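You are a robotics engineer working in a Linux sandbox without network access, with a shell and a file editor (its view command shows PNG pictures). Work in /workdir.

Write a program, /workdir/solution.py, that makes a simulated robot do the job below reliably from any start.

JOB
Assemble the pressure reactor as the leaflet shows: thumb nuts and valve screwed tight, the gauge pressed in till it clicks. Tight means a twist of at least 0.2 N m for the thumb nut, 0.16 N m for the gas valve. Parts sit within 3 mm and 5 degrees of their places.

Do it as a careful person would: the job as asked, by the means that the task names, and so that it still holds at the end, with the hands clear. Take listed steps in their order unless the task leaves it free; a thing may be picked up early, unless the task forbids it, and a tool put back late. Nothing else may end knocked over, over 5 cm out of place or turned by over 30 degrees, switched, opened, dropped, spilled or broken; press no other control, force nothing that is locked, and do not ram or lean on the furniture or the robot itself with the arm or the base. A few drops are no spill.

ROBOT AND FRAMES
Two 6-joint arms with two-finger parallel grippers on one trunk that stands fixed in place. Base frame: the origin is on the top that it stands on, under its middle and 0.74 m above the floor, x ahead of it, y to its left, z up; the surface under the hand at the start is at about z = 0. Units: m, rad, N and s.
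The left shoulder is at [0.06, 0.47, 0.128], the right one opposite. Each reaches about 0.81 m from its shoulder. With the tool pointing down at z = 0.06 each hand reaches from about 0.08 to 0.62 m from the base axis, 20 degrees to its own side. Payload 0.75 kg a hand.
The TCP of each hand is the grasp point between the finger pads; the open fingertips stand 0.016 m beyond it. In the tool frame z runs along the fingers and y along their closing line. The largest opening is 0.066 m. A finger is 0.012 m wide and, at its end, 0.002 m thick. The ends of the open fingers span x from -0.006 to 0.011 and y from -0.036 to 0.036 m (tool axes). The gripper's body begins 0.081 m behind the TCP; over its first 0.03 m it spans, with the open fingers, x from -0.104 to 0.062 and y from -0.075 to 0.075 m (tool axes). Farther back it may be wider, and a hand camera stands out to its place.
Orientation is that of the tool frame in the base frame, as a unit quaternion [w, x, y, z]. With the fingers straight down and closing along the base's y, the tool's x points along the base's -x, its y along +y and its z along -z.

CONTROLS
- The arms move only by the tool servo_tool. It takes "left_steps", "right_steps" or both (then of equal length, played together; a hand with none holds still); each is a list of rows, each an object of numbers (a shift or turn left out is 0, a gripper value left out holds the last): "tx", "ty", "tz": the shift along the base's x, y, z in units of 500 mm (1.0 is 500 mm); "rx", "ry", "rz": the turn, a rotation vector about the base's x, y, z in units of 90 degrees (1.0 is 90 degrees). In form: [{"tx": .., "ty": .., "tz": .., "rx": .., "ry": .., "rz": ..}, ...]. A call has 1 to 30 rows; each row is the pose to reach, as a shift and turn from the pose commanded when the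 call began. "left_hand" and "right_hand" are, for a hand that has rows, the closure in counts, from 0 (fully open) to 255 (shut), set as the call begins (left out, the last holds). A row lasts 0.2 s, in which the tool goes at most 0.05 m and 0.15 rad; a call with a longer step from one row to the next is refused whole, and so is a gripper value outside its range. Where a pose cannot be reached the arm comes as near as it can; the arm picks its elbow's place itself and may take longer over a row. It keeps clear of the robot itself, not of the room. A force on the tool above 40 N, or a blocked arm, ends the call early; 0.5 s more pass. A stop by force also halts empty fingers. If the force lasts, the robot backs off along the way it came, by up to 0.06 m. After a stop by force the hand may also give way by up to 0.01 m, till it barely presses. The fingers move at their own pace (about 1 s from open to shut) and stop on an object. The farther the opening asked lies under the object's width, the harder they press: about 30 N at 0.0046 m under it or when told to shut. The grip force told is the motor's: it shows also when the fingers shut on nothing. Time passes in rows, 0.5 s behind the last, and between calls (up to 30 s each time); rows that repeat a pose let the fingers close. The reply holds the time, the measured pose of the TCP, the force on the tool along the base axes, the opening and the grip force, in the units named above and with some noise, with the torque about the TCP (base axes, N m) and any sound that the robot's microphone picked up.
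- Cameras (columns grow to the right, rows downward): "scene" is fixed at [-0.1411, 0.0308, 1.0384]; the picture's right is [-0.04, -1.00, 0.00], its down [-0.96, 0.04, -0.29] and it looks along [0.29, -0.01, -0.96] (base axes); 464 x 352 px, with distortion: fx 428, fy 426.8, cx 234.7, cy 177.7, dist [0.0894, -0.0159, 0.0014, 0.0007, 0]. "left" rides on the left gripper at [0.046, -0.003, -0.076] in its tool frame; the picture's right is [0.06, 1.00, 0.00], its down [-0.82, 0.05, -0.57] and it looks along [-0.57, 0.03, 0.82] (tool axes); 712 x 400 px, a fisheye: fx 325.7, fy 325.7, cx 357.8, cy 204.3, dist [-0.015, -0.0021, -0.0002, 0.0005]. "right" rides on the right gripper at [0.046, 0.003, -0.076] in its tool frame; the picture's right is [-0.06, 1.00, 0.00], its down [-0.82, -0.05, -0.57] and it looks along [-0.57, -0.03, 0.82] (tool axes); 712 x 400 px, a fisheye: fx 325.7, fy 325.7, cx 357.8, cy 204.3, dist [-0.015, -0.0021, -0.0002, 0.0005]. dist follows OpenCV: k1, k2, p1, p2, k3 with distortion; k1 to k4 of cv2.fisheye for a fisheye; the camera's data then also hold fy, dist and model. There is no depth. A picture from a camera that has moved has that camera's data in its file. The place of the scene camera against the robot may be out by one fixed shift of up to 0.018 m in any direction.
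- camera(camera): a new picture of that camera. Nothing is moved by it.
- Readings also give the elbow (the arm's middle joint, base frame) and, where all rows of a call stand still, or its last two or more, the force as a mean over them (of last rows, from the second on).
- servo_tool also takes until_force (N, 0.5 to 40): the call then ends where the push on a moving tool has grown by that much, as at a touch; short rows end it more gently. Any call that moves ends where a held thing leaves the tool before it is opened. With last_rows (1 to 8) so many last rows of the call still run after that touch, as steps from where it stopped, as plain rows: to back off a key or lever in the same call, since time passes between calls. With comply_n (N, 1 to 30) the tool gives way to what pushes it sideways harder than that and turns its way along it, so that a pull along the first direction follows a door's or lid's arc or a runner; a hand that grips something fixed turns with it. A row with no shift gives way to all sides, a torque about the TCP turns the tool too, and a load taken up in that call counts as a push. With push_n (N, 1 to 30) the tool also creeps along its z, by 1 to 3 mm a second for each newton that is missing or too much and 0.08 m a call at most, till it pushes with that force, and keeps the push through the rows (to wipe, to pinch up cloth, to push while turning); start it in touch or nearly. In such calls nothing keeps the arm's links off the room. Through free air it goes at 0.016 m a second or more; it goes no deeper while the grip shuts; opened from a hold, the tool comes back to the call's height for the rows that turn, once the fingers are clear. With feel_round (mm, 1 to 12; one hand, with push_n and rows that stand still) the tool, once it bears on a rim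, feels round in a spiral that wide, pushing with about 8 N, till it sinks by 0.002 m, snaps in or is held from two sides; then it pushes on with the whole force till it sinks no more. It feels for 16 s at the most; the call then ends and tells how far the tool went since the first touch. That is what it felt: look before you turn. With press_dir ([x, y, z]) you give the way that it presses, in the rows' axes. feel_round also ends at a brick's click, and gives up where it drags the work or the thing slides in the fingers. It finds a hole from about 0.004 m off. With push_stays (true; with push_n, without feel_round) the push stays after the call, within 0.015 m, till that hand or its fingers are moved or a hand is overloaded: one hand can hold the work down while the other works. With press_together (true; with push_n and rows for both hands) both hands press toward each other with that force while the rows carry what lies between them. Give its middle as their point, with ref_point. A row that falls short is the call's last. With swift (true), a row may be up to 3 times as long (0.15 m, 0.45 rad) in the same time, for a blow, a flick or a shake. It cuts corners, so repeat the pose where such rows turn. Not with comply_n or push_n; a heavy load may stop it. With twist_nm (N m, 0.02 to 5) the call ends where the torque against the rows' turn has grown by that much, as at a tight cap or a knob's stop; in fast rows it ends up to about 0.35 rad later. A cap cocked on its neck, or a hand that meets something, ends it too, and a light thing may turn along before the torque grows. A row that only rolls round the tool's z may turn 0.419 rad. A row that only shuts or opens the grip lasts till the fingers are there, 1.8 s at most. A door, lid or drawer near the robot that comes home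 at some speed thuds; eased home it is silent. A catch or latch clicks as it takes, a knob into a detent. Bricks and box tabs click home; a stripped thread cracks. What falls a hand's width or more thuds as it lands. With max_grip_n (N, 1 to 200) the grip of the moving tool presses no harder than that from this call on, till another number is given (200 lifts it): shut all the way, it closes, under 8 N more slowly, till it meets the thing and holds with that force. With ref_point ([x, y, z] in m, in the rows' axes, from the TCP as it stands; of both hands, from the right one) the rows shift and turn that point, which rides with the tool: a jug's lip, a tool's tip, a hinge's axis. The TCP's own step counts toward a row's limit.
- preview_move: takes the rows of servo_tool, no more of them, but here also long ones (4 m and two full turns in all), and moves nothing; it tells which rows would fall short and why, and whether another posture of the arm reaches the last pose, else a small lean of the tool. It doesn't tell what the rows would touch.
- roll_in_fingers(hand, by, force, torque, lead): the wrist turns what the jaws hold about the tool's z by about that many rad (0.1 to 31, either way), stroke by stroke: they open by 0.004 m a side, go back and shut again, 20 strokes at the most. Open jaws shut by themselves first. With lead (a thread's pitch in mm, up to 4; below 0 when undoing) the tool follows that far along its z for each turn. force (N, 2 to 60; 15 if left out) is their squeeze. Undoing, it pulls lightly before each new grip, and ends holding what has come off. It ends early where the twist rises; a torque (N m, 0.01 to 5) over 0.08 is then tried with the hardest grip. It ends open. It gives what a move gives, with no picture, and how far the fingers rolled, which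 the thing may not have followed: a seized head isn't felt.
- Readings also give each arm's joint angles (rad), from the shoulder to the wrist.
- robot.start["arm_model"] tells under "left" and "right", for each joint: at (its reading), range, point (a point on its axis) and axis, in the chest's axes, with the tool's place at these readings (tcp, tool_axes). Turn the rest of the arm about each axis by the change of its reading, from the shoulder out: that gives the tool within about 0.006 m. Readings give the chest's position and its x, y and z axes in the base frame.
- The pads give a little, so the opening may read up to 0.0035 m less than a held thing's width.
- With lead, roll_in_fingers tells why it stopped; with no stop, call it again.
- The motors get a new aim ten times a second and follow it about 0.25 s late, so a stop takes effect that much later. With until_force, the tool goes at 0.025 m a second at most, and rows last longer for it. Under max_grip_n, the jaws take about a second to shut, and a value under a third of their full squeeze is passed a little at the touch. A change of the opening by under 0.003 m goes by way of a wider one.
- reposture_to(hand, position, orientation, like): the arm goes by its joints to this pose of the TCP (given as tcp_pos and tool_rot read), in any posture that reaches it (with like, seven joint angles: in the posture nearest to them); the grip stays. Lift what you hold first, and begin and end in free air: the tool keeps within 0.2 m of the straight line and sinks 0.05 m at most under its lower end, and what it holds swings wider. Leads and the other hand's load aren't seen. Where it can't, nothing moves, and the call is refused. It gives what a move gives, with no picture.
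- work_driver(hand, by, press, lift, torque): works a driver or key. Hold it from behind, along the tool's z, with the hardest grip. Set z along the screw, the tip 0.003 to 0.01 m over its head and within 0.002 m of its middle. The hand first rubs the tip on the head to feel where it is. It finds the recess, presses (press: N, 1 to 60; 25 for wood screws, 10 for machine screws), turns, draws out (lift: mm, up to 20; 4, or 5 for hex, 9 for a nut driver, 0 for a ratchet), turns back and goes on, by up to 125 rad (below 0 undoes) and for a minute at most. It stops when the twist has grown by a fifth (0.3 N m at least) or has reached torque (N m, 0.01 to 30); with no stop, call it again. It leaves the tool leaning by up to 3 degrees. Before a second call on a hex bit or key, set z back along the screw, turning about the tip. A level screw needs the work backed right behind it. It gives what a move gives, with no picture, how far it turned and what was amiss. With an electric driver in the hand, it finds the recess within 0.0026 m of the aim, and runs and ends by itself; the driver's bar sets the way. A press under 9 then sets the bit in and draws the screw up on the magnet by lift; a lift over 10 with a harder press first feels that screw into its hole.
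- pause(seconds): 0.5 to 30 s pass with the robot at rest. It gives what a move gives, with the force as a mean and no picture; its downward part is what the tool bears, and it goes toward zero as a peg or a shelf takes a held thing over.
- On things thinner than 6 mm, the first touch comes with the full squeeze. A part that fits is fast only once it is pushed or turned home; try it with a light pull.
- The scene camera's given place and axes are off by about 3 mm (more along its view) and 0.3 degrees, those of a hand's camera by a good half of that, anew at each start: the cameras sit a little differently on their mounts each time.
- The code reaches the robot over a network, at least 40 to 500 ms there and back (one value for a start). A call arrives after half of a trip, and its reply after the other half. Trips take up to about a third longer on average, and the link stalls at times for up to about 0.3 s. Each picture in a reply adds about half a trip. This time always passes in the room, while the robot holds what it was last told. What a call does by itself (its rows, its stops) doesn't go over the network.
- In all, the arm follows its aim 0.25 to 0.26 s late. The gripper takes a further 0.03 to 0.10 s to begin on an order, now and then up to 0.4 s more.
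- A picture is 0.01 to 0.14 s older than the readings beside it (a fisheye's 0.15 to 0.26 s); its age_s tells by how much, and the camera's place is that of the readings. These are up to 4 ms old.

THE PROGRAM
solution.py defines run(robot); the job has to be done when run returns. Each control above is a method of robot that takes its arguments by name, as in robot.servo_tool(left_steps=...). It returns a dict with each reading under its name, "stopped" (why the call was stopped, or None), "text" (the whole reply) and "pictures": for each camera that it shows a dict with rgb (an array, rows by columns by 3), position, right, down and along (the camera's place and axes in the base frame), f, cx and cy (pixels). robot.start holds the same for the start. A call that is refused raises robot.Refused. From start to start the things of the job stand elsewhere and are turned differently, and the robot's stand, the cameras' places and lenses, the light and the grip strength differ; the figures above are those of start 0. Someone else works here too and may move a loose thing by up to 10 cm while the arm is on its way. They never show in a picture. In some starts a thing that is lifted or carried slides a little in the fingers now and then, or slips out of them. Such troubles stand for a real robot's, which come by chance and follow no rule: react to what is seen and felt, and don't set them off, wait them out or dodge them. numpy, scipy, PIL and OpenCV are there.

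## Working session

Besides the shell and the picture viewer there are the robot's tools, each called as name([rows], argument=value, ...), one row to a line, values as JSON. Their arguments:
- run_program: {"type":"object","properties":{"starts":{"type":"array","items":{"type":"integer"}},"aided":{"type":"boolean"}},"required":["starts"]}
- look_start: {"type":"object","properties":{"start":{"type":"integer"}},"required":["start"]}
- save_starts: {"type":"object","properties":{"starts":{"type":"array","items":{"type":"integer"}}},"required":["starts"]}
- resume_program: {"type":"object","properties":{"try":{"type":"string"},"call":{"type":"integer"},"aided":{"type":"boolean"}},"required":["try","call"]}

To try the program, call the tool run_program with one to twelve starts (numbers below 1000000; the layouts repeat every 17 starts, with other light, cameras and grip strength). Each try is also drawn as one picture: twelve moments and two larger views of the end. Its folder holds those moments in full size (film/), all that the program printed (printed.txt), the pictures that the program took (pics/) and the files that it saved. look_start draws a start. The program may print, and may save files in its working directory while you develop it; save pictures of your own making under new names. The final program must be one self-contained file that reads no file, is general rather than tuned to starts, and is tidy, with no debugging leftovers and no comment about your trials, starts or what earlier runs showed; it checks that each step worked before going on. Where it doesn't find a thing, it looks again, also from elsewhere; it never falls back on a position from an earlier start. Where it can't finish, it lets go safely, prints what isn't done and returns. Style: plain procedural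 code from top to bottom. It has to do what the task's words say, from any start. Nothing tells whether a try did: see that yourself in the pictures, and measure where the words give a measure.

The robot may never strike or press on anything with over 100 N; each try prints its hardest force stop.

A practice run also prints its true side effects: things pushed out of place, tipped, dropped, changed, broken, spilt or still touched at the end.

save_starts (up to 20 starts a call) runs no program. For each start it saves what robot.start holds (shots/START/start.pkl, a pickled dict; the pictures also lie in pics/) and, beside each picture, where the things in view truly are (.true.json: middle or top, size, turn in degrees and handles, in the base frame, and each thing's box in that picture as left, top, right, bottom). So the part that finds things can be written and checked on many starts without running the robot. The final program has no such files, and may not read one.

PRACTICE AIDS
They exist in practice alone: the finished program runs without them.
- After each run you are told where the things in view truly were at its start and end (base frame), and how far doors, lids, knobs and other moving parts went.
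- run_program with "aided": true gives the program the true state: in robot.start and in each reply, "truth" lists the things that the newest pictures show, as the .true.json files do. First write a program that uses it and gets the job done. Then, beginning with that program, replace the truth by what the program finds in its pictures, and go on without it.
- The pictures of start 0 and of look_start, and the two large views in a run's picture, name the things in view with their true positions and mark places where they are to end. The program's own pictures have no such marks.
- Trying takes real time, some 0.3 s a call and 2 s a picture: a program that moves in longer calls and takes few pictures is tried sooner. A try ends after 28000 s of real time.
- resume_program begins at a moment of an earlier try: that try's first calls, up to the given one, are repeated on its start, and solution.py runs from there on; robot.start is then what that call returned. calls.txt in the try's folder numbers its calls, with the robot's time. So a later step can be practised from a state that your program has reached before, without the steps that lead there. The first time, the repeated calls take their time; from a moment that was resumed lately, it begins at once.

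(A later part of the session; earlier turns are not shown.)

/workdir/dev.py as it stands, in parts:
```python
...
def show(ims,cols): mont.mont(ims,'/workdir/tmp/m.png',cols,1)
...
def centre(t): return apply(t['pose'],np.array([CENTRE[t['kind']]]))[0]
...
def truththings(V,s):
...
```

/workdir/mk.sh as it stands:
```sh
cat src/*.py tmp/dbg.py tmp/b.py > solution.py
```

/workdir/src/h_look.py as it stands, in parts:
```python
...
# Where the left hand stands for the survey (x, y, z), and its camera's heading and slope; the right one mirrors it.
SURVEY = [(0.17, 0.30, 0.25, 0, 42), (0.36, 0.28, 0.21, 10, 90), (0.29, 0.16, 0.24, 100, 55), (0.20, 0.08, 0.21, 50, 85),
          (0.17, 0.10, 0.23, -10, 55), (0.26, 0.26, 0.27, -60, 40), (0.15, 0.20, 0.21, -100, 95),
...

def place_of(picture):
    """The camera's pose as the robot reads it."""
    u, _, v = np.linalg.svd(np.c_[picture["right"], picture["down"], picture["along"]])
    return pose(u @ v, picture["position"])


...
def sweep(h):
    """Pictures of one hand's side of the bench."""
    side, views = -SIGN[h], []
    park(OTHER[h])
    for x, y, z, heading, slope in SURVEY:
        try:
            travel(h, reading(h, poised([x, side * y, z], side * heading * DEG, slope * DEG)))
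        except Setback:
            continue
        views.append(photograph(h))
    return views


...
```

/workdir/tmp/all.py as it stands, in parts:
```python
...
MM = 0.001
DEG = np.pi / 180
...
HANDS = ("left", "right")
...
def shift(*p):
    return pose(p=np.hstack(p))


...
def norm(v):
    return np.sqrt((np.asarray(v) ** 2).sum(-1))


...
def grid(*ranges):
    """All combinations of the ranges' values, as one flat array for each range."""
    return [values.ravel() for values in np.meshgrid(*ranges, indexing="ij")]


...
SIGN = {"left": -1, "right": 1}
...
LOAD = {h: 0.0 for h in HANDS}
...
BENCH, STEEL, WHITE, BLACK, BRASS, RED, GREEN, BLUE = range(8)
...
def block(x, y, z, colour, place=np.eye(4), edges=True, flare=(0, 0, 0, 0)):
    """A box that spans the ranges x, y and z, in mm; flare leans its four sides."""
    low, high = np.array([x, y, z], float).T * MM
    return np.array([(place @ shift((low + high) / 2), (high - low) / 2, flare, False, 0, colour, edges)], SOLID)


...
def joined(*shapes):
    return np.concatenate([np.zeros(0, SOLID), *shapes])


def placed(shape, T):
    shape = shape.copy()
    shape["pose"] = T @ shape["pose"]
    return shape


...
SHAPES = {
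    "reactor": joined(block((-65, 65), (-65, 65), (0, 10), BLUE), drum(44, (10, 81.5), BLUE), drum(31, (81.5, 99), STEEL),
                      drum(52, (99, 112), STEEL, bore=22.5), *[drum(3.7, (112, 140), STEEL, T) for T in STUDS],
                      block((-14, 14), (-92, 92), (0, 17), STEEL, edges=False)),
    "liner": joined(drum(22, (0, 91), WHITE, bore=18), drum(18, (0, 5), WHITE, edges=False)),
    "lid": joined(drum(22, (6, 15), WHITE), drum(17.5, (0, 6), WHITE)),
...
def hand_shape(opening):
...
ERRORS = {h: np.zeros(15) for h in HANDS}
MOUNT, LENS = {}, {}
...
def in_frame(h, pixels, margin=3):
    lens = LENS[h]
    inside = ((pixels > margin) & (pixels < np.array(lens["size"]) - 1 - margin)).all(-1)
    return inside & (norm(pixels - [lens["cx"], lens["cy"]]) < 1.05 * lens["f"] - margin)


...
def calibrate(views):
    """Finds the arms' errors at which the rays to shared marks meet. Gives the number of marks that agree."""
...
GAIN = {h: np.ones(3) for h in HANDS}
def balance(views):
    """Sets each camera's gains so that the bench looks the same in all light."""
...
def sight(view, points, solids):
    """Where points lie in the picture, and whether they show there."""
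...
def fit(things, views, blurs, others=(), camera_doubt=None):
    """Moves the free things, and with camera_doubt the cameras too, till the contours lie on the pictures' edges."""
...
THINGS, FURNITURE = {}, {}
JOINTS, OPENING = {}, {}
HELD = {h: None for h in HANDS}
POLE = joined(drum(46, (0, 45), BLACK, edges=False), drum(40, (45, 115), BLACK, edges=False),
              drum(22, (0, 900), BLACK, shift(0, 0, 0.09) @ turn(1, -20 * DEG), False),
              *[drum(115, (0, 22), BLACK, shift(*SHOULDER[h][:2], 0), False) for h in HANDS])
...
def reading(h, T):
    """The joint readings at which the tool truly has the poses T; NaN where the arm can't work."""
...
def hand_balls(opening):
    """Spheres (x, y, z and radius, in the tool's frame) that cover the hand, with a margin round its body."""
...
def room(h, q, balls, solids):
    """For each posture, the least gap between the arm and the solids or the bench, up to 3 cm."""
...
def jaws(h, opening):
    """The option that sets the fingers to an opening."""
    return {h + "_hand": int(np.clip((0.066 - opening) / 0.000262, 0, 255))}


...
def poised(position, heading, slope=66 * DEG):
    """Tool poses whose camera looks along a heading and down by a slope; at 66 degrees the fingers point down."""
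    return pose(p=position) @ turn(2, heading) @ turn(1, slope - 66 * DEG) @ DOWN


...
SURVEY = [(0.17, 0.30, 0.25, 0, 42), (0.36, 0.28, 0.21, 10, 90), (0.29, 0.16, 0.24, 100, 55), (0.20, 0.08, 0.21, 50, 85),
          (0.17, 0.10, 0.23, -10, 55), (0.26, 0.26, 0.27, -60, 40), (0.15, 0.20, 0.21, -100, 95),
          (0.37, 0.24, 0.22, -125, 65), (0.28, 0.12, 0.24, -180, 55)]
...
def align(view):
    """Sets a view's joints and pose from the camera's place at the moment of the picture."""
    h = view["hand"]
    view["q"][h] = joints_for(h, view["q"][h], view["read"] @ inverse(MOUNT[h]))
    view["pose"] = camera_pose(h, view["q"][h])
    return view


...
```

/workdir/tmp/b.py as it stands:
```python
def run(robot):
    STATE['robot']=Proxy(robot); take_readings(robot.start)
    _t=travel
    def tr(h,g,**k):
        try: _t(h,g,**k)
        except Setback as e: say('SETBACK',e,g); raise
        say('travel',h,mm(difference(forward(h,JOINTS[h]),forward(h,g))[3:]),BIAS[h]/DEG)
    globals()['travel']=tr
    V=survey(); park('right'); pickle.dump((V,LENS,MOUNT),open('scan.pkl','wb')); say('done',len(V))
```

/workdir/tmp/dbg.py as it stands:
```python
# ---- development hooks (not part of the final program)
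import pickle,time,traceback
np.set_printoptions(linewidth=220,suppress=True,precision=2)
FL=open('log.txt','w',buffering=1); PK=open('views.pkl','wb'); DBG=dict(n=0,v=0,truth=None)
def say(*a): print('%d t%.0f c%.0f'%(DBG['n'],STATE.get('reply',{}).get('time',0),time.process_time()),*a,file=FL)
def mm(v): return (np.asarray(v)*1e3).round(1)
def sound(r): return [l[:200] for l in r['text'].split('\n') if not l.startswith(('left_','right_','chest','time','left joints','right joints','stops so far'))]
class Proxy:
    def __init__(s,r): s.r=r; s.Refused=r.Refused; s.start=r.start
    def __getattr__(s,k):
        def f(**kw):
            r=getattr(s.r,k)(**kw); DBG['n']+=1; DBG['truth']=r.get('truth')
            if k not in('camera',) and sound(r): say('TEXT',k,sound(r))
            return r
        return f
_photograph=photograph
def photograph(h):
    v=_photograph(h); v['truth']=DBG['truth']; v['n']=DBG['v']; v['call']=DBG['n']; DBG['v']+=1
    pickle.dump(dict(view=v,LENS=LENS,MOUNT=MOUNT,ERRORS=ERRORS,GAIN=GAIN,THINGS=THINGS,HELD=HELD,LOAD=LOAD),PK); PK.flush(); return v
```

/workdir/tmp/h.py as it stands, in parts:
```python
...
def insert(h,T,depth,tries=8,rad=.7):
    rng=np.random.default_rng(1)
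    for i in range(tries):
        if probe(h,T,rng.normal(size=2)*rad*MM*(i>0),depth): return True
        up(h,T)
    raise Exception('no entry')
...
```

run_program(starts=[102,103,104,105,106,107,108,109,110], aided=true)

```text
start 102: the program ran to its end; ended at 81 s after 41 calls; force stops 0; side effects: none; picture: runs/029_start102/film.png
truly, at the start (base frame, m): white liner middle [0.181, 0.33, 0.046], turned 105.0 degrees; liner lid middle [0.477, 0.231, 0.008], turned 62.0 degrees; red gasket middle [0.142, 0.156, 0.029], turned -86.0 degrees; reactor head middle [0.252, 0.164, 0.041], turned -86.0 degrees; thumb nut middle [0.086, -0.203, 0.016], turned -143.0 degrees; thumb nut middle [0.208, -0.339, 0.016], turned -116.0 degrees; thumb nut middle [0.147, 0.04, 0.016], turned 89.0 degrees; thumb nut middle [0.268, 0.029, 0.016], turned 33.0 degrees; gas valve middle [0.119, -0.143, 0.03], turned 107.0 degrees; pressure gauge middle [0.177, -0.368, 0.019], turned -23.0 degrees; parts board middle [0.207, 0.16, 0.016], turned -86.0 degrees; leaflet middle [0.474, -0.203, 0.133], turned -88.0 degrees; parts board middle [0.215, -0.26, 0.012], turned -90.0 degrees
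truly, at the end (base frame, m): white liner middle [0.181, 0.33, 0.046], turned 105.0 degrees; liner lid middle [0.477, 0.231, 0.008], turned 62.0 degrees; red gasket middle [0.142, 0.156, 0.029], turned -86.0 degrees; reactor head middle [0.252, 0.164, 0.041], turned -86.0 degrees; thumb nut middle [0.086, -0.203, 0.016], turned -143.0 degrees; thumb nut middle [0.208, -0.339, 0.016], turned -116.0 degrees; thumb nut middle [0.147, 0.04, 0.016], turned 89.0 degrees; thumb nut middle [0.268, 0.029, 0.016], turned 33.0 degrees; gas valve middle [0.119, -0.143, 0.03], turned 107.0 degrees; pressure gauge middle [0.177, -0.368, 0.019], turned -23.0 degrees; parts board middle [0.215, -0.26, 0.012], turned -90.0 degrees; parts board middle [0.207, 0.16, 0.016], turned -86.0 degrees; yellow sample tube middle [0.207, -0.565, 0.101], turned -90.0 degrees; green sample tube middle [0.259, -0.565, 0.101], turned -90.0 degrees; red sample tube middle [0.311, -0.565, 0.101], turned -90.0 degrees; blue sample tube middle [0.363, -0.565, 0.101], turned -90.0 degrees

start 103: the program ran to its end; ended at 74 s after 41 calls; force stops 0; side effects: none; picture: runs/029_start103/film.png
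truly, at the start (base frame, m): white liner middle [0.365, 0.25, 0.046], turned 63.0 degrees; liner lid middle [0.244, 0.348, 0.008], turned 44.0 degrees; red gasket middle [0.109, 0.204, 0.029], turned -83.0 degrees; reactor head middle [0.219, 0.216, 0.041], turned -83.0 degrees; thumb nut middle [0.373, -0.093, 0.016], turned -71.0 degrees; thumb nut middle [0.076, -0.29, 0.016], turned 150.0 degrees; thumb nut middle [0.255, -0.22, 0.028], turned 149.0 degrees; thumb nut middle [0.136, 0.022, 0.016], turned -170.0 degrees; gas valve middle [0.331, -0.211, 0.03], turned 162.0 degrees; pressure gauge middle [0.193, -0.283, 0.038], turned -22.0 degrees; leaflet middle [0.505, -0.022, 0.133], turned -91.0 degrees; parts board middle [0.18, -0.202, 0.012], turned -66.0 degrees; parts board middle [0.174, 0.211, 0.016], turned -83.0 degrees; green sample tube middle [0.309, -0.515, 0.101], turned -90.0 degrees; red sample tube middle [0.361, -0.515, 0.101], turned -90.0 degrees; yellow sample tube middle [0.257, -0.515, 0.101], turned -90.0 degrees
truly, at the end (base frame, m): white liner middle [0.365, 0.25, 0.046], turned 63.0 degrees; liner lid middle [0.244, 0.348, 0.008], turned 44.0 degrees; red gasket middle [0.109, 0.204, 0.029], turned -83.0 degrees; reactor head middle [0.219, 0.216, 0.041], turned -83.0 degrees; thumb nut middle [0.373, -0.093, 0.016], turned -71.0 degrees; thumb nut middle [0.076, -0.29, 0.016], turned 150.0 degrees; thumb nut middle [0.255, -0.22, 0.028], turned 149.0 degrees; thumb nut middle [0.136, 0.022, 0.016], turned -170.0 degrees; gas valve middle [0.331, -0.211, 0.03], turned 162.0 degrees; pressure gauge middle [0.193, -0.283, 0.038], turned -22.0 degrees; parts board middle [0.174, 0.211, 0.016], turned -83.0 degrees; yellow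 sample tube middle [0.257, -0.515, 0.101], turned -90.0 degrees; parts board middle [0.18, -0.202, 0.012], turned -66.0 degrees; green sample tube middle [0.309, -0.515, 0.101], turned -90.0 degrees; red sample tube middle [0.361, -0.515, 0.101], turned -90.0 degrees; blue sample tube middle [0.413, -0.515, 0.101], turned -90.0 degrees

start 104: the program ran to its end; ended at 80 s after 41 calls; force stops 0; side effects: none; picture: runs/029_start104/film.png
truly, at the start (base frame, m): white liner middle [0.395, 0.383, 0.046], turned 78.0 degrees; liner lid middle [0.259, 0.453, 0.008], turned -63.0 degrees; red gasket middle [0.137, 0.251, 0.029], turned -76.0 degrees; reactor head middle [0.244, 0.278, 0.041], turned -76.0 degrees; thumb nut middle [0.389, 0.154, 0.016], turned 154.0 degrees; thumb nut middle [0.186, 0.046, 0.016], turned -145.0 degrees; thumb nut middle [0.336, 0.009, 0.016], turned -149.0 degrees; thumb nut middle [0.09, -0.012, 0.016], turned -80.0 degrees; gas valve middle [0.332, -0.201, 0.042], turned 20.0 degrees; pressure gauge middle [0.25, 0.012, 0.038], turned -17.0 degrees; green sample tube middle [0.309, -0.415, 0.101], turned -90.0 degrees; yellow sample tube middle [0.257, -0.415, 0.101], turned -90.0 degrees; red sample tube middle [0.361, -0.415, 0.101], turned -90.0 degrees; blue sample tube middle [0.413, -0.415, 0.101], turned -90.0 degrees; tube holder middle [0.335, -0.415, 0.026], turned -90.0 degrees; parts board middle [0.2, 0.267, 0.016], turned -76.0 degrees
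truly, at the end (base frame, m): white liner middle [0.395, 0.383, 0.046], turned 78.0 degrees; liner lid middle [0.259, 0.453, 0.008], turned -63.0 degrees; red gasket middle [0.137, 0.251, 0.029], turned -76.0 degrees; reactor head middle [0.244, 0.278, 0.041], turned -76.0 degrees; thumb nut middle [0.389, 0.154, 0.016], turned 154.0 degrees; thumb nut middle [0.186, 0.046, 0.016], turned -145.0 degrees; thumb nut middle [0.336, 0.009, 0.016], turned -149.0 degrees; thumb nut middle [0.09, -0.012, 0.016], turned -80.0 degrees; gas valve middle [0.332, -0.201, 0.042], turned 20.0 degrees; pressure gauge middle [0.25, 0.012, 0.038], turned -17.0 degrees; yellow sample tube middle [0.257, -0.415, 0.101], turned -90.0 degrees; green sample tube middle [0.309, -0.415, 0.101], turned -90.0 degrees; parts board middle [0.2, 0.267, 0.016], turned -76.0 degrees; red sample tube middle [0.361, -0.415, 0.101], turned -90.0 degrees; blue sample tube middle [0.413, -0.415, 0.101], turned -90.0 degrees; tube holder middle [0.335, -0.415, 0.026], turned -90.0 degrees

start 105: the program ran to its end; ended at 77 s after 41 calls; force stops 0; side effects: none; picture: runs/029_start105/film.png
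truly, at the start (base frame, m): white liner middle [0.225, 0.3, 0.046], turned -64.0 degrees; liner lid middle [0.454, 0.258, 0.008], turned -37.0 degrees; red gasket middle [0.25, 0.14, 0.029], turned -90.0 degrees; reactor head middle [0.36, 0.14, 0.041], turned -90.0 degrees; thumb nut middle [0.22, 0.043, 0.016], turned 39.0 degrees; thumb nut middle [0.29, -0.361, 0.028], turned 62.0 degrees; thumb nut middle [0.141, -0.126, 0.016], turned 29.0 degrees; thumb nut middle [0.455, -0.332, 0.016], turned -164.0 degrees; gas valve middle [0.125, -0.211, 0.02], turned 146.0 degrees; pressure gauge middle [0.385, -0.247, 0.038], turned 22.0 degrees; parts board middle [0.315, 0.14, 0.016], turned -90.0 degrees; parts board middle [0.249, -0.28, 0.012], turned -114.0 degrees; leaflet middle [0.584, -0.14, 0.133], turned -90.0 degrees
truly, at the end (base frame, m): white liner middle [0.225, 0.3, 0.046], turned -64.0 degrees; liner lid middle [0.454, 0.258, 0.008], turned -37.0 degrees; red gasket middle [0.25, 0.14, 0.029], turned -90.0 degrees; reactor head middle [0.36, 0.14, 0.041], turned -90.0 degrees; thumb nut middle [0.22, 0.043, 0.016], turned 39.0 degrees; thumb nut middle [0.29, -0.361, 0.028], turned 62.0 degrees; thumb nut middle [0.141, -0.126, 0.016], turned 29.0 degrees; thumb nut middle [0.455, -0.332, 0.016], turned -164.0 degrees; gas valve middle [0.125, -0.211, 0.02], turned 146.0 degrees; pressure gauge middle [0.385, -0.247, 0.038], turned 22.0 degrees; parts board middle [0.249, -0.28, 0.012], turned -114.0 degrees; yellow sample tube middle [0.307, -0.565, 0.101], turned -90.0 degrees; parts board middle [0.315, 0.14, 0.016], turned -90.0 degrees; green sample tube middle [0.359, -0.565, 0.101], turned -90.0 degrees; red sample tube middle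 [0.411, -0.565, 0.101], turned -90.0 degrees; tube holder middle [0.385, -0.565, 0.026], turned -90.0 degrees

start 106: the program ran to its end; ended at 73 s after 41 calls; force stops 0; side effects: none; picture: runs/029_start106/film.png
truly, at the start (base frame, m): white liner middle [0.379, 0.097, 0.046], turned -11.0 degrees; liner lid middle [0.057, 0.295, 0.008], turned 80.0 degrees; red gasket middle [0.165, 0.272, 0.029], turned -84.0 degrees; reactor head middle [0.275, 0.284, 0.041], turned -84.0 degrees; thumb nut middle [0.187, -0.017, 0.016], turned -78.0 degrees; thumb nut middle [0.1, -0.01, 0.016], turned 83.0 degrees; thumb nut middle [0.344, -0.221, 0.016], turned -156.0 degrees; thumb nut middle [0.2, -0.084, 0.028], turned -131.0 degrees; gas valve middle [0.36, 0.028, 0.03], turned -113.0 degrees; pressure gauge middle [0.159, 0.083, 0.038], turned -10.0 degrees; parts board middle [0.265, -0.11, 0.012], turned -90.0 degrees; parts board middle [0.23, 0.279, 0.016], turned -84.0 degrees; leaflet middle [0.522, 0.004, 0.133], turned -90.0 degrees; green sample tube middle [0.309, -0.415, 0.101], turned -90.0 degrees; yellow sample tube middle [0.257, -0.415, 0.101], turned -90.0 degrees; red sample tube middle [0.361, -0.415, 0.101], turned -90.0 degrees
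truly, at the end (base frame, m): white liner middle [0.379, 0.097, 0.046], turned -11.0 degrees; liner lid middle [0.057, 0.295, 0.008], turned 80.0 degrees; red gasket middle [0.165, 0.272, 0.029], turned -84.0 degrees; reactor head middle [0.275, 0.284, 0.041], turned -84.0 degrees; thumb nut middle [0.187, -0.017, 0.016], turned -78.0 degrees; thumb nut middle [0.1, -0.01, 0.016], turned 83.0 degrees; thumb nut middle [0.344, -0.221, 0.016], turned -156.0 degrees; thumb nut middle [0.2, -0.084, 0.028], turned -131.0 degrees; gas valve middle [0.36, 0.028, 0.03], turned -113.0 degrees; pressure gauge middle [0.159, 0.083, 0.038], turned -10.0 degrees; yellow sample tube middle [0.257, -0.415, 0.101], turned -90.0 degrees; green sample tube middle [0.309, -0.415, 0.101], turned -90.0 degrees; parts board middle [0.23, 0.279, 0.016], turned -84.0 degrees; red sample tube middle [0.361, -0.415, 0.101], turned -90.0 degrees; tube holder middle [0.335, -0.415, 0.026], turned -90.0 degrees; parts board middle [0.265, -0.11, 0.012], turned -90.0 degrees

start 107: the program ran to its end; ended at 76 s after 41 calls; force stops 0; side effects: none; picture: runs/029_start107/film.png
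truly, at the start (base frame, m): white liner middle [0.464, 0.234, 0.046], turned 25.0 degrees; liner lid middle [0.132, 0.091, 0.008], turned 98.0 degrees; red gasket middle [0.226, 0.169, 0.029], turned -85.0 degrees; reactor head middle [0.336, 0.178, 0.041], turned -85.0 degrees; thumb nut middle [0.297, -0.293, 0.016], turned -8.0 degrees; thumb nut middle [0.249, -0.118, 0.016], turned 41.0 degrees; thumb nut middle [0.142, 0.055, 0.016], turned -165.0 degrees; thumb nut middle [0.109, -0.254, 0.016], turned 8.0 degrees; gas valve middle [0.358, -0.05, 0.03], turned 160.0 degrees; pressure gauge middle [0.252, -0.187, 0.05], turned -137.0 degrees; parts board middle [0.291, 0.174, 0.016], turned -85.0 degrees; parts board middle [0.265, -0.21, 0.012], turned -90.0 degrees; leaflet middle [0.534, -0.09, 0.133], turned -90.0 degrees; green sample tube middle [0.309, -0.515, 0.101], turned -90.0 degrees; red sample tube middle [0.361, -0.515, 0.101], turned -90.0 degrees; yellow sample tube middle [0.257, -0.515, 0.101], turned -90.0 degrees
truly, at the end (base frame, m): white liner middle [0.464, 0.234, 0.046], turned 25.0 degrees; liner lid middle [0.132, 0.091, 0.008], turned 98.0 degrees; red gasket middle [0.226, 0.169, 0.029], turned -85.0 degrees; reactor head middle [0.336, 0.178, 0.041], turned -85.0 degrees; thumb nut middle [0.297, -0.293, 0.016], turned -8.0 degrees; thumb nut middle [0.249, -0.118, 0.016], turned 41.0 degrees; thumb nut middle [0.142, 0.055, 0.016], turned -165.0 degrees; thumb nut middle [0.109, -0.254, 0.016], turned 8.0 degrees; gas valve middle [0.358, -0.05, 0.03], turned 160.0 degrees; pressure gauge middle [0.252, -0.187, 0.05], turned -137.0 degrees; yellow sample tube middle [0.257, -0.515, 0.101], turned -90.0 degrees;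 green sample tube middle [0.309, -0.515, 0.101], turned -90.0 degrees; parts board middle [0.265, -0.21, 0.012], turned -90.0 degrees; parts board middle [0.291, 0.174, 0.016], turned -85.0 degrees; red sample tube middle [0.361, -0.515, 0.101], turned -90.0 degrees; blue sample tube middle [0.413, -0.515, 0.101], turned -90.0 degrees

start 108: the program ran to its end; ended at 84 s after 41 calls; force stops 0; side effects: none; picture: runs/029_start108/film.png
truly, at the start (base frame, m): white liner middle [0.413, 0.19, 0.046], turned -85.0 degrees; liner lid middle [0.093, -0.063, 0.008], turned -161.0 degrees; red gasket middle [0.149, 0.139, 0.029], turned -88.0 degrees; reactor head middle [0.259, 0.142, 0.041], turned -88.0 degrees; thumb nut middle [0.354, -0.014, 0.016], turned 145.0 degrees; thumb nut middle [0.06, -0.314, 0.016], turned -107.0 degrees; thumb nut middle [0.181, -0.138, 0.016], turned 18.0 degrees; thumb nut middle [0.147, -0.235, 0.028], turned -97.0 degrees; gas valve middle [0.129, -0.016, 0.03], turned 110.0 degrees; pressure gauge middle [0.065, -0.209, 0.038], turned -131.0 degrees; leaflet middle [0.484, -0.14, 0.133], turned -90.0 degrees; parts board middle [0.214, 0.141, 0.016], turned -88.0 degrees; parts board middle [0.227, -0.214, 0.012], turned -86.0 degrees
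truly, at the end (base frame, m): white liner middle [0.413, 0.19, 0.046], turned -85.0 degrees; liner lid middle [0.093, -0.063, 0.008], turned -161.0 degrees; red gasket middle [0.149, 0.139, 0.029], turned -88.0 degrees; reactor head middle [0.259, 0.142, 0.041], turned -88.0 degrees; thumb nut middle [0.354, -0.014, 0.016], turned 145.0 degrees; thumb nut middle [0.06, -0.314, 0.016], turned -107.0 degrees; thumb nut middle [0.181, -0.138, 0.016], turned 18.0 degrees; thumb nut middle [0.147, -0.235, 0.028], turned -97.0 degrees; gas valve middle [0.129, -0.016, 0.03], turned 110.0 degrees; pressure gauge middle [0.065, -0.209, 0.038], turned -131.0 degrees; parts board middle [0.227, -0.214, 0.012], turned -86.0 degrees; yellow sample tube middle [0.207, -0.565, 0.101], turned -90.0 degrees; parts board middle [0.214, 0.141, 0.016], turned -88.0 degrees; green sample tube middle [0.259, -0.565, 0.101], turned -90.0 degrees; red sample tube middle [0.311, -0.565, 0.101], turned -90.0 degrees; blue sample tube middle [0.363, -0.565, 0.101], turned -90.0 degrees

start 109: the program ran to its end; ended at 74 s after 41 calls; force stops 0; side effects: none; picture: runs/029_start109/film.png
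truly, at the start (base frame, m): white liner middle [0.326, 0.352, 0.046], turned 154.0 degrees; liner lid middle [0.315, 0.257, 0.008], turned -111.0 degrees; red gasket middle [0.18, 0.099, 0.029], turned -78.0 degrees; reactor head middle [0.288, 0.122, 0.041], turned -78.0 degrees; thumb nut middle [0.4, -0.292, 0.016], turned 157.0 degrees; thumb nut middle [0.118, -0.194, 0.016], turned 57.0 degrees; thumb nut middle [0.402, -0.112, 0.016], turned 118.0 degrees; thumb nut middle [0.162, -0.04, 0.016], turned 73.0 degrees; gas valve middle [0.336, -0.392, 0.03], turned -155.0 degrees; pressure gauge middle [0.106, -0.255, 0.038], turned -53.0 degrees; parts board middle [0.244, 0.113, 0.016], turned -78.0 degrees; parts board middle [0.265, -0.26, 0.012], turned -90.0 degrees; leaflet middle [0.534, -0.14, 0.133], turned -90.0 degrees; green sample tube middle [0.309, -0.565, 0.101], turned -90.0 degrees; yellow sample tube middle [0.257, -0.565, 0.101], turned -90.0 degrees; red sample tube middle [0.361, -0.565, 0.101], turned -90.0 degrees
truly, at the end (base frame, m): white liner middle [0.326, 0.352, 0.046], turned 154.0 degrees; liner lid middle [0.315, 0.257, 0.008], turned -111.0 degrees; red gasket middle [0.18, 0.099, 0.029], turned -78.0 degrees; reactor head middle [0.288, 0.122, 0.041], turned -78.0 degrees; thumb nut middle [0.4, -0.292, 0.016], turned 157.0 degrees; thumb nut middle [0.118, -0.194, 0.016], turned 57.0 degrees; thumb nut middle [0.402, -0.112, 0.016], turned 118.0 degrees; thumb nut middle [0.162, -0.04, 0.016], turned 73.0 degrees; gas valve middle [0.336, -0.392, 0.03], turned -155.0 degrees; pressure gauge middle [0.106, -0.255, 0.038], turned -53.0 degrees; parts board middle [0.265, -0.26, 0.012], turned -90.0 degrees; yellow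 sample tube middle [0.257, -0.565, 0.101], turned -90.0 degrees; green sample tube middle [0.309, -0.565, 0.101], turned -90.0 degrees; parts board middle [0.244, 0.113, 0.016], turned -78.0 degrees; red sample tube middle [0.361, -0.565, 0.101], turned -90.0 degrees; blue sample tube middle [0.413, -0.565, 0.101], turned -90.0 degrees

start 110: the program ran to its end; ended at 78 s after 41 calls; force stops 0; side effects: none; picture: runs/029_start110/film.png
truly, at the start (base frame, m): white liner middle [0.344, 0.298, 0.046], turned 75.0 degrees; liner lid middle [0.106, 0.323, 0.008], turned -150.0 degrees; red gasket middle [0.222, 0.168, 0.029], turned -96.0 degrees; reactor head middle [0.332, 0.155, 0.041], turned -96.0 degrees; thumb nut middle [0.155, 0.022, 0.016], turned -81.0 degrees; thumb nut middle [0.257, -0.118, 0.012], turned 73.0 degrees; thumb nut middle [0.099, -0.266, 0.016], turned 13.0 degrees; thumb nut middle [0.151, -0.118, 0.016], turned 77.0 degrees; gas valve middle [0.207, -0.179, 0.042], turned -49.0 degrees; pressure gauge middle [0.214, -0.301, 0.038], turned 171.0 degrees; leaflet middle [0.52, -0.027, 0.133], turned -91.0 degrees; parts board middle [0.253, -0.236, 0.012], turned -104.0 degrees; parts board middle [0.287, 0.16, 0.016], turned -96.0 degrees; green sample tube middle [0.309, -0.515, 0.101], turned -90.0 degrees; red sample tube middle [0.361, -0.515, 0.101], turned -90.0 degrees; blue sample tube middle [0.413, -0.515, 0.101], turned -90.0 degrees
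truly, at the end (base frame, m): white liner middle [0.344, 0.298, 0.046], turned 75.0 degrees; liner lid middle [0.106, 0.323, 0.008], turned -150.0 degrees; red gasket middle [0.222, 0.168, 0.029], turned -96.0 degrees; reactor head middle [0.332, 0.155, 0.041], turned -96.0 degrees; thumb nut middle [0.155, 0.022, 0.016], turned -81.0 degrees; thumb nut middle [0.257, -0.118, 0.012], turned 73.0 degrees; thumb nut middle [0.099, -0.266, 0.016], turned 13.0 degrees; thumb nut middle [0.151, -0.118, 0.016], turned 77.0 degrees; gas valve middle [0.207, -0.179, 0.042], turned -49.0 degrees; pressure gauge middle [0.214, -0.301, 0.038], turned 171.0 degrees; yellow sample tube middle [0.257, -0.515, 0.101], turned -90.0 degrees; parts board middle [0.253, -0.236, 0.012], turned -104.0 degrees; green sample tube middle [0.309, -0.515, 0.101], turned -90.0 degrees; parts board middle [0.287, 0.16, 0.016], turned -96.0 degrees; red sample tube middle [0.361, -0.515, 0.101], turned -90.0 degrees; blue sample tube middle [0.413, -0.515, 0.101], turned -90.0 degrees
```

```bash
cd /workdir; cat runs/029_start102/log.txt | cut -c1-150 | head -24; grep -l -E "TEXT|SETBACK" runs/029*/log.txt; cat >> dev.py <<'E'
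def scan(s):
    f=sorted(glob.glob('/workdir/runs/*_start%d/scan.pkl'%s))[-1]; V,L,M=pickle.load(open(f,'rb')); LENS.update(L); MOUNT.update(M)
    for h in HANDS: ERRORS[h]=np.zeros(15); GAIN[h]=np.ones(3); HELD[h]=None; LOAD[h]=0
    THINGS.clear(); FURNITURE.clear(); JOINTS.update(V[-1]['q']); OPENING.update(V[-1]['opening'])
    for v in V: align(v)
    return V
E
python3 - <<'E'
import sys; sys.path.insert(0,'/workdir')
from dev import *
V=scan(102); show([cv2.resize(v['rgb'][::-1,::-1,::-1],None,fx=.6,fy=.6,interpolation=cv2.INTER_AREA) for v in V],4)
E
```

```text
2 t4 c1 travel right [ 2.9 -0.8 -2.1] [ 0.36 -0.25 -0.02  0.   -0.04  0.38]
4 t8 c1 travel left [-1.6 -1.9 -1.2] [-0.26 -0.25  0.06 -0.   -0.1  -0.28]
6 t11 c1 travel left [0.3 1.  0.5] [-0.18 -0.08 -0.05  0.06  0.06  0.  ]
8 t16 c1 travel left [1.7 0.6 0. ] [-0.01 -0.08 -0.01  0.01  0.08  0.13]
10 t19 c1 travel left [-0.2  0.1 -0.2] [-0.01 -0.14  0.07 -0.01 -0.06 -0.06]
12 t23 c2 travel left [-0.2  0.  -0.4] [-0.04 -0.14  0.04  0.03 -0.05 -0.08]
14 t26 c2 travel left [-1.   0.  -1.5] [-0.18 -0.1  -0.07  0.17 -0.04 -0.25]
16 t30 c2 travel left [ 0.  -0.2 -0.1] [-0.11 -0.04 -0.08  0.06  0.05 -0.12]
18 t34 c2 travel left [ 1.3 -0.8 -2. ] [-0.08 -0.27  0.06  0.04  0.   -0.14]
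20 t37 c2 travel left [-0.3  0.5  1.9] [-0.07 -0.1   0.03  0.06  0.01 -0.17]
22 t43 c2 travel left [ 0.4 -1.  -0.5] [-0.14 -0.25  0.1   0.09 -0.03 -0.21]
23 t46 c2 travel right [-1.9  1.  -0.5] [ 0.18 -0.21 -0.02 -0.16  0.01  0.29]
25 t49 c2 travel right [-0.9 -0.1  1. ] [ 0.03 -0.04 -0.06  0.06  0.04  0.05]
27 t54 c2 travel right [ 0.2  0.2 -1.5] [ 0.06 -0.02 -0.2  -0.01  0.21  0.12]
29 t58 c2 travel right [ 0.2  0.1 -0.5] [ 0.04 -0.1  -0.08  0.05  0.08  0.01]
31 t61 c2 travel right [-0.3 -0.  -0. ] [ 0.04 -0.18  0.07 -0.02 -0.13 -0.04]
33 t65 c3 travel right [-0.3 -0.9 -1.7] [ 0.05 -0.13 -0.08  0.04 -0.1   0.02]
35 t68 c3 travel right [-0.6  0.8  1.4] [-0.    0.04 -0.04 -0.01  0.04  0.06]
37 t72 c3 travel right [-0.1 -0.1  0.4] [-0.    0.01  0.05 -0.   -0.07  0.04]
39 t75 c3 travel right [-0.2 -0.2  0.6] [-0.01  0.02  0.07 -0.   -0.12  0.08]
41 t81 c3 travel right [ 0.4  1.1 -1.7] [-0.06 -0.2   0.06  0.01 -0.11  0.02]
41 t81 c3 done 18
```

View /workdir/tmp/m.png

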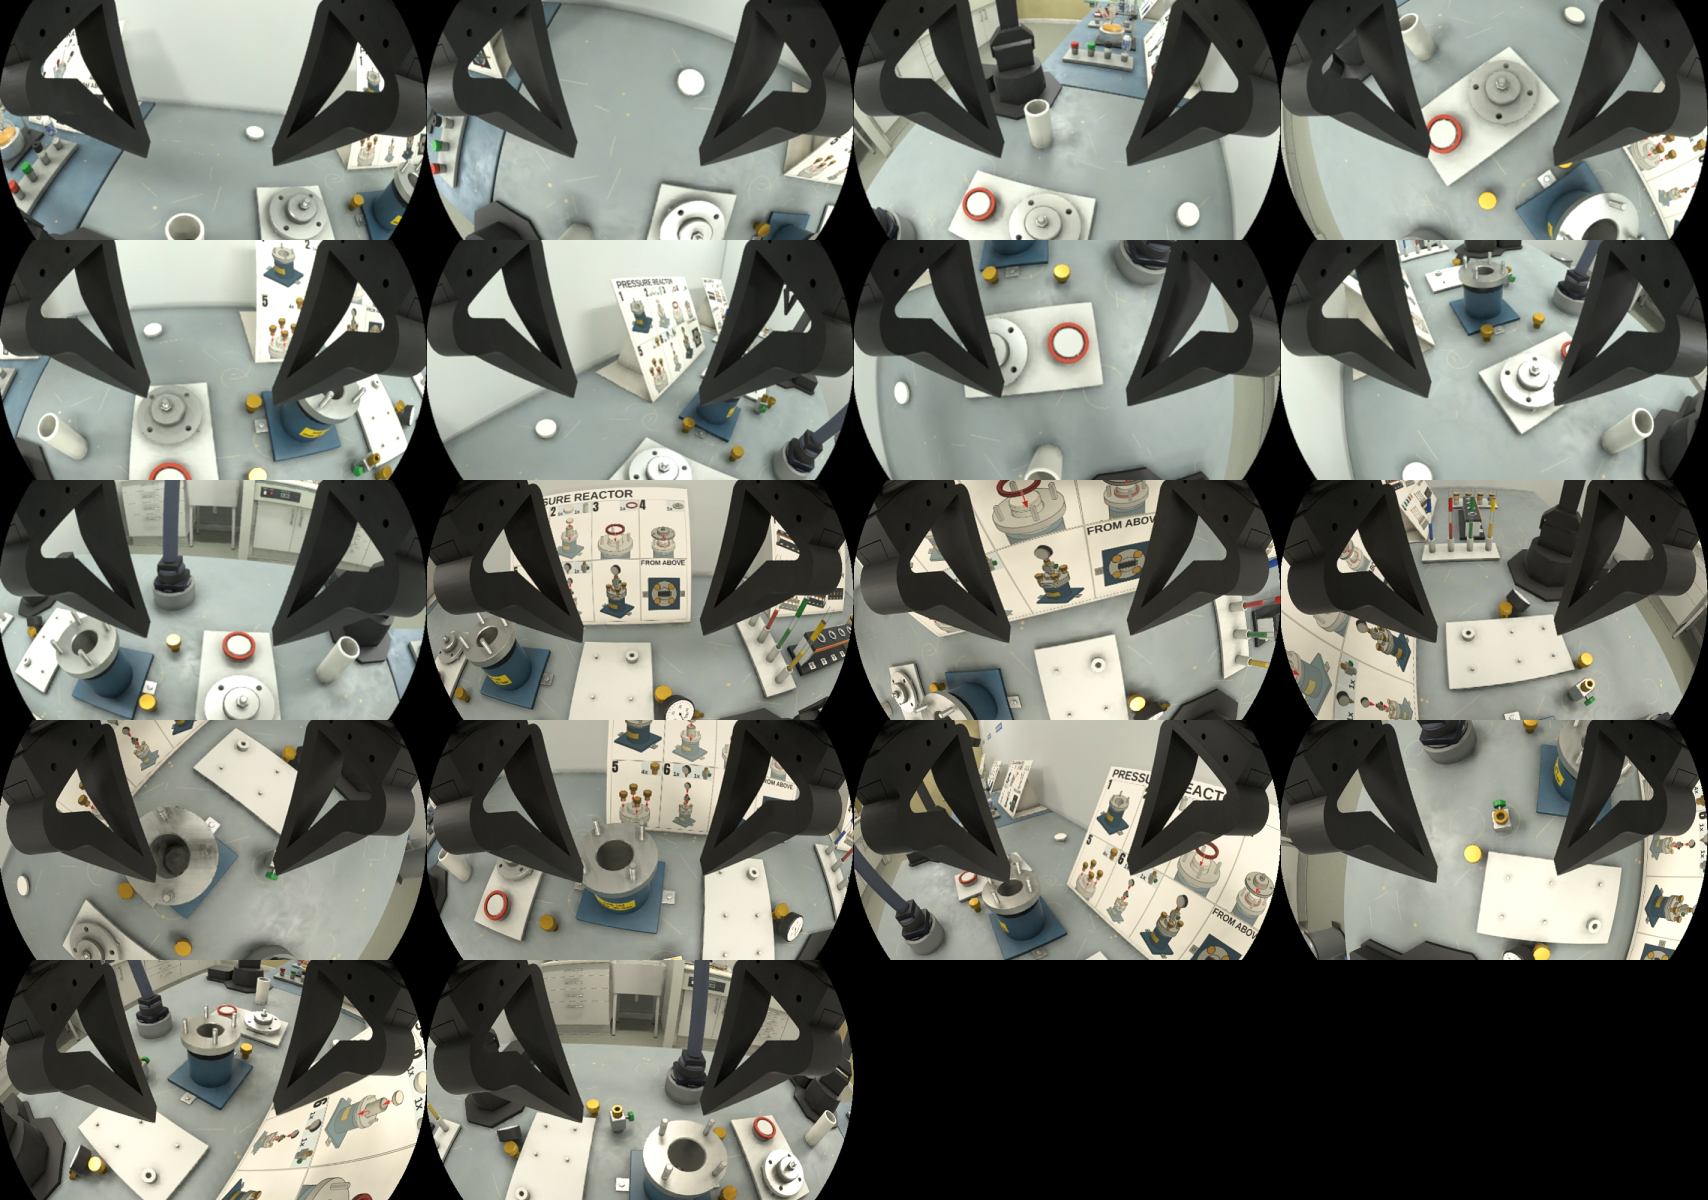

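```bash
cd /workdir; cat > tmp/t1.py <<'E'
import sys; sys.path.insert(0,'/workdir')
from dev import *
for s in range(102,111):
    V=scan(s); t0=time.time(); n=calibrate(V); balance(V); print(s,n,round(time.time()-t0,1),GAIN)
    for h in HANDS: print('   ',ERRORS[h][:12]/DEG,ERRORS[h][12:]*1e3)
    T=truththings(V,s); out=[]
    for t in T:
        if t['kind'] in('nut','reactor','liner','head'):
            t['doubt']=[.02,.02,.1,.005,.005,.005]; fit([t],V,[4,3,2,1.5,1,1],[o for o in T if o is not t])
            out.append('%s %s %.2f'%(t['kind'][:3],((centre(t)-t['true'])*1e3).round().astype(int),t['match']))
    print('    ',' '.join(out))
E
python3 tmp/t1.py
```

```text
102 996 8.2 {'left': array([0.68, 0.71, 0.77], dtype=float32), 'right': array([0.72, 0.78, 0.88], dtype=float32)}
    [-1.34 -0.11  0.46  2.86  0.83  3.24  0.09  0.01  0.01 -0.21 -0.14 -0.11] [-0.51  1.59  0.6 ]
    [-2.28  0.2  -0.19  6.59  0.57 -4.88  0.02  0.07  0.04  0.02  0.18  0.08] [ 1.48  0.14 -2.58]
     rea [-2  5 -3] 0.50 lin [-2  1 -3] 0.51 hea [-2  1 -3] 0.53 nut [-2  5 -3] 0.77 nut [-2  5 -4] 0.50 nut [-1  3 -2] 0.67 nut [-2  3 -3] 0.70
103 1148 9.3 {'left': array([0.77, 0.83, 0.91], dtype=float32), 'right': array([0.74, 0.78, 0.83], dtype=float32)}
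    [ 0.75  0.17 -0.68 -3.03 -1.27  1.35  0.02  0.05  0.04 -0.25  0.02  0.01] [-0.26 -0.07 -1.45]
    [-0.84 -0.56  0.04  2.11 -1.14  0.13  0.01 -0.02 -0.02 -0.09 -0.04 -0.05] [ 1.22 -1.01 -0.43]
     rea [7 1 0] 0.47 lin [ 7  4 -2] 0.63 hea [ 5  3 -2] 0.53 nut [6 1 1] 0.81 nut [7 2 2] 0.78 nut [6 1 0] 0.68 nut [ 6  1 -2] 0.83
104 1167 7.9 {'left': array([0.9 , 0.94, 0.97], dtype=float32), 'right': array([0.91, 0.95, 0.98], dtype=float32)}
    [-0.13 -0.21 -0.35  1.28 -1.34 -1.4   0.01 -0.01 -0.   -0.17  0.15  0.08] [ 2.18 -0.38  0.4 ]
    [ 0.23  0.1  -0.39 -2.29  0.85 -1.57 -0.02  0.05  0.05 -0.03 -0.02 -0.02] [-0.07  1.81  0.14]
     rea [ 3 -2  1] 0.59 lin [ 6 -3  1] 0.58 hea [ 4 -1  1] 0.60 nut [ 4 -3  1] 0.83 nut [ 3 -2  0] 0.85 nut [ 3 -3  0] 0.78 nut [ 2 -1 -1] 0.86
105 1156 7.9 {'left': array([0.79, 0.8 , 0.82], dtype=float32), 'right': array([0.82, 0.79, 0.79], dtype=float32)}
    [ 1.16  0.49 -0.65 -1.9   0.16  0.76  0.03 -0.02 -0.01  0.05 -0.12 -0.07] [-1.07  0.71  1.62]
    [-0.03  0.15 -0.07 -1.88  2.13  0.45  0.    0.02  0.    0.09 -0.04 -0.04] [0.41 2.12 0.7 ]
     rea [-3 -4  0] 0.65 lin [ 0 -1 -1] 0.53 hea [-1 -3  0] 0.58 nut [-3 -2  0] 0.84 nut [-6 -3 -1] 0.82 nut [-5 -2  0] 0.87 nut [-6 -5 -1] 0.83
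106 1118 6.8 {'left': array([0.99, 1.01, 1.07], dtype=float32), 'right': array([0.9 , 0.91, 0.96], dtype=float32)}
    [ 0.13  0.06  0.48 -0.77 -0.3  -2.09  0.   -0.06 -0.05 -0.1   0.18  0.12] [ 1.06 -0.37  0.08]
    [ 0.06  0.45 -0.18 -0.28  0.05  3.01 -0.05 -0.01 -0.01  0.01  0.05  0.03] [1.27 2.11 1.01]
     rea [ 1  1 -1] 0.55 lin [ 1  2 -2] 0.42 hea [ 0  1 -1] 0.60 nut [ 1  0 -2] 0.75 nut [ 0  0 -2] 0.75 nut [ 2  1 -3] 0.79 nut [ 1  0 -2] 0.69
107 1030 7.0 {'left': array([0.78, 0.85, 0.92], dtype=float32), 'right': array([0.72, 0.78, 0.84], dtype=float32)}
    [ 1.27  0.2  -0.38 -2.61 -1.32 -0.66  0.05  0.04  0.03  0.02  0.16  0.1 ] [ 1.01 -1.31 -1.17]
    [-1.64 -0.22  0.09  2.63  2.22 -1.1   0.06  0.01 -0.02  0.    0.08  0.05] [ 0.09 -0.99  1.3 ]
     rea [-1  0 -1] 0.58 lin [ 2 -2 -2] 0.74 hea [ 1 -1 -1] 0.61 nut [-4  0 -1] 0.79 nut [-2  0 -1] 0.77 nut [ 0  2 -1] 0.78 nut [-4  2  0] 0.83
108 1267 6.6 {'left': array([0.93, 1.  , 1.09], dtype=float32), 'right': array([0.85, 0.92, 1.03], dtype=float32)}
    [-0.43 -0.27 -0.02  1.03  0.63  2.28  0.    0.02  0.03  0.05 -0.09 -0.08] [-0.01 -0.1  -0.71]
    [-0.25 -0.02  0.39  0.51  0.62  5.    0.   -0.04 -0.03 -0.04 -0.02  0.  ] [0.48 0.86 2.08]
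     rea [-2  0 -2] 0.56 lin [-2  0 -1] 0.67 hea [-2  0 -1] 0.62 nut [-2  0 -2] 0.84 nut [-3  1 -1] 0.74 nut [-3  0 -3] 0.72
109 1370 6.7 {'left': array([0.81, 0.89, 1.02], dtype=float32), 'right': array([0.88, 0.95, 1.05], dtype=float32)}
    [ 0.88  0.27 -0.63 -2.85  0.27 -1.04 -0.02  0.01  0.01 -0.06  0.08  0.07] [-0.2  -0.39  0.31]
    [ 0.47  0.45 -0.73 -1.51  0.86  0.59 -0.05 -0.01 -0.07 -0.25  0.05  0.05] [-0.26  0.25  1.8 ]
     rea [0 0 2] 0.58 lin [ 1  2 -1] 0.63 hea [0 1 1] 0.61 nut [ 1 -1  1] 0.85 nut [0 0 1] 0.87 nut [ 0 -1  2] 0.80 nut [0 0 1] 0.87
110 1229 6.4 {'left': array([0.76, 0.82, 0.9 ], dtype=float32), 'right': array([0.73, 0.81, 0.9 ], dtype=float32)}
    [ 0.19 -0.4  -0.12  0.04 -2.15  1.25  0.02  0.03  0.02 -0.09  0.01  0.01] [-0.62  1.13 -0.34]
    [-0.96 -0.28  0.11 -0.07  0.69 -1.09  0.01 -0.    0.01 -0.01  0.19  0.13] [0.16 1.63 0.93]
     rea [ 5 -3  0] 0.50 lin [ 8 -2  0] 0.68 hea [ 5 -2  0] 0.48 nut [ 5 -1 -1] 0.78 nut [ 2 -1  0] 0.75 nut [ 3 -1 -1] 0.76
```

```bash
cd /workdir; cat > tmp/t.py <<'E'
import sys; sys.path.insert(0,'/workdir')
from dev import *
V=scan(106); rng=np.random.default_rng(0)
gx,gy=grid(np.arange(0,.55,.03),np.arange(-.45,.46,.03)); P=np.c_[gx,gy,0*gx+.02]; P=P[(norm(P[:,:2]-[0,0])>.07)&(norm(P[:,:2]-[.06,.47])>.13)&(norm(P[:,:2]-[.06,-.47])>.13)&(norm(P[:,:2]-[.28,0])>.075)]
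R=placed(SHAPES['reactor'],shift(.28,0,0))
def info(c,op=.004):
    out=0;cnt=0
    for h in HANDS:
        side=-SIGN[h]; x,y,z,a,b=c; T=poised([x,side*y,z],side*a*DEG,b*DEG); q=reading(h,T)
        if np.isnan(q).any() or room(h,q[None],hand_balls(op),joined(POLE,block((120,700),(-700,700),(0,165),BLACK),block((400,700),(-400,400),(0,230),BLACK)))[0]<.02: return None
        v=dict(hand=h,pose=T@MOUNT[h]); px,seen=sight(v,P,joined(placed(hand_shape(op),T),R,POLE)); seen&=in_frame(h,px,15)
        d=P-v['pose'][:3,3]; r=norm(d); u=d/r[:,None]; seen&=(-u[:,2]>.45)
        out=out+(np.eye(3)-u[:,:,None]*u[:,None])*(seen/np.maximum(r,.3)**3)[:,None,None]; cnt=cnt+seen
    return out,cnt
def score(I): return np.log(np.linalg.eigvalsh(I)[:,0]+3).mean()
old=[info(c,.066) for c in SURVEY]; old=[o for o in old if o]; print(len(old),score(sum(o[0] for o in old)),np.percentile(sum(o[1] for o in old),[0,2,10,50]))
HEAD=[110,70,30,-10,-50,-95,-140,-185]
def rnd(k): return (round(rng.uniform(.12,.37),2),round(rng.uniform(.04,.36),2),round(rng.uniform(.2,.33),2),int(HEAD[k]+5*rng.integers(-3,4)),int(5*rng.integers(10,22)))
C=[];I=[]
for k in range(8):
    while True:
        c=rnd(k); i=info(c)
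        if i: C.append(c); I.append(i); break
best=score(sum(i[0] for i in I))
for it in range(5000):
    k=it%8; c=rnd(k); i=info(c)
    if not i: continue
    s=score(sum(j[0] for n,j in enumerate(I) if n!=k)+i[0])
    if s>best: best=s; C[k]=c; I[k]=i
print(best,C,np.percentile(sum(o[1] for o in I),[0,2,10,50]))
for c in C: print(reading('left',poised(c[:3],c[3]*DEG,c[4]*DEG))/DEG)
E
python3 tmp/t.py
```

```text
7 2.3469471475603236 [0. 1. 1. 4.]
2.901996403367077 [(0.33, 0.34, 0.22, 120, 105), (0.19, 0.06, 0.24, 60, 50), (0.35, 0.17, 0.21, 25, 75), (0.16, 0.12, 0.22, -25, 65), (0.21, 0.33, 0.21, -55, 50), (0.29, 0.36, 0.24, -110, 50), (0.32, 0.09, 0.24, -155, 50), (0.36, 0.07, 0.23, -195, 105)] [1. 2. 3. 4.]
[  5.83 -28.08 126.85  35.63  61.14 113.82]
[ 77.38  23.25  56.77 -11.57 111.49 134.21]
[42.02 13.52 76.18  8.3  93.8  67.32]
[74.47  0.35 91.17 -0.76 87.83 49.5 ]
[ 38.71 -40.28 129.07   4.57  75.86 -16.81]
[ 13.18 -19.66 109.42  15.89  92.11 -96.49]
[  49.02   24.17   55.29   15.88  104.5  -102.51]
[  64.08    9.75   85.67  -32.91   61.07 -120.74]
```

```bash
cd /workdir; sed -i 's/^def score(I).*/def score(I): return -(1\/(np.linalg.eigvalsh(I)[:,0]+6)).mean()/; s/^HEAD=.*/HEAD=[105,75,45,15,-15,-45,-80,-115,-150,-185]/; s/for k in range(8)/for k in range(10)/; s/k=it%8/k=it%10/; s/range(5000)/range(12000)/' tmp/t.py; python3 tmp/t.py
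```

```text
7 -0.08342396639229258 [0. 1. 1. 4.]
-0.04159481977079097 [(0.2, 0.21, 0.21, 115, 105), (0.16, 0.1, 0.24, 65, 50), (0.29, 0.33, 0.26, 45, 105), (0.3, 0.05, 0.23, 5, 80), (0.16, 0.35, 0.21, -25, 55), (0.14, 0.15, 0.24, -30, 50), (0.32, 0.36, 0.23, -70, 60), (0.27, 0.35, 0.21, -105, 50), (0.36, 0.26, 0.24, -150, 60), (0.35, 0.08, 0.23, -185, 95)] [2. 3. 3. 5.]
[ 59.26 -35.88 133.74   5.26  43.4  171.71]
[ 79.64  13.42  71.6   -9.65 107.91 142.71]
[  9.11  -6.91 100.32  32.58 108.79  58.67]
[ 55.28  33.78  40.8   13.09 111.94  64.5 ]
[ 57.78 -46.41 131.11  -5.94  86.04  32.71]
[ 83.69 -12.38 102.75 -13.03  80.25  54.85]
[ 19.67 -17.21 107.92   4.63  85.47 -50.54]
[ 16.6  -23.57 118.35  16.06  84.97 -89.79]
[  32.1     3.04   84.24    5.33   95.51 -117.51]
[  63.1    13.39   76.85  -25.23   74.94 -118.45]
```

```bash
cd /workdir; python3 - <<'E'
s=open('src/h_look.py').read()
a=s.index('SURVEY = '); b=s.index('def place_of')
s=s[:a]+'''SURVEY = [(0.20, 0.21, 0.21, 100, 100), (0.16, 0.10, 0.24, 65, 50), (0.29, 0.33, 0.25, 45, 100), (0.30, 0.07, 0.23, 5, 80),
          (0.14, 0.15, 0.24, -30, 50), (0.16, 0.35, 0.22, -25, 55), (0.32, 0.36, 0.24, -70, 60), (0.27, 0.35, 0.22, -105, 50),
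          (0.36, 0.26, 0.24, -150, 60), (0.34, 0.09, 0.23, -185, 95)]


'''+s[b:]
s=s.replace('''side * heading * DEG, slope * DEG)))
''','''side * heading * DEG, slope * DEG)), **jaws(h, 4 * MM))
''')
open('src/h_look.py','w').write(s)
E
sh mk.sh
```

```text
(no output)
```

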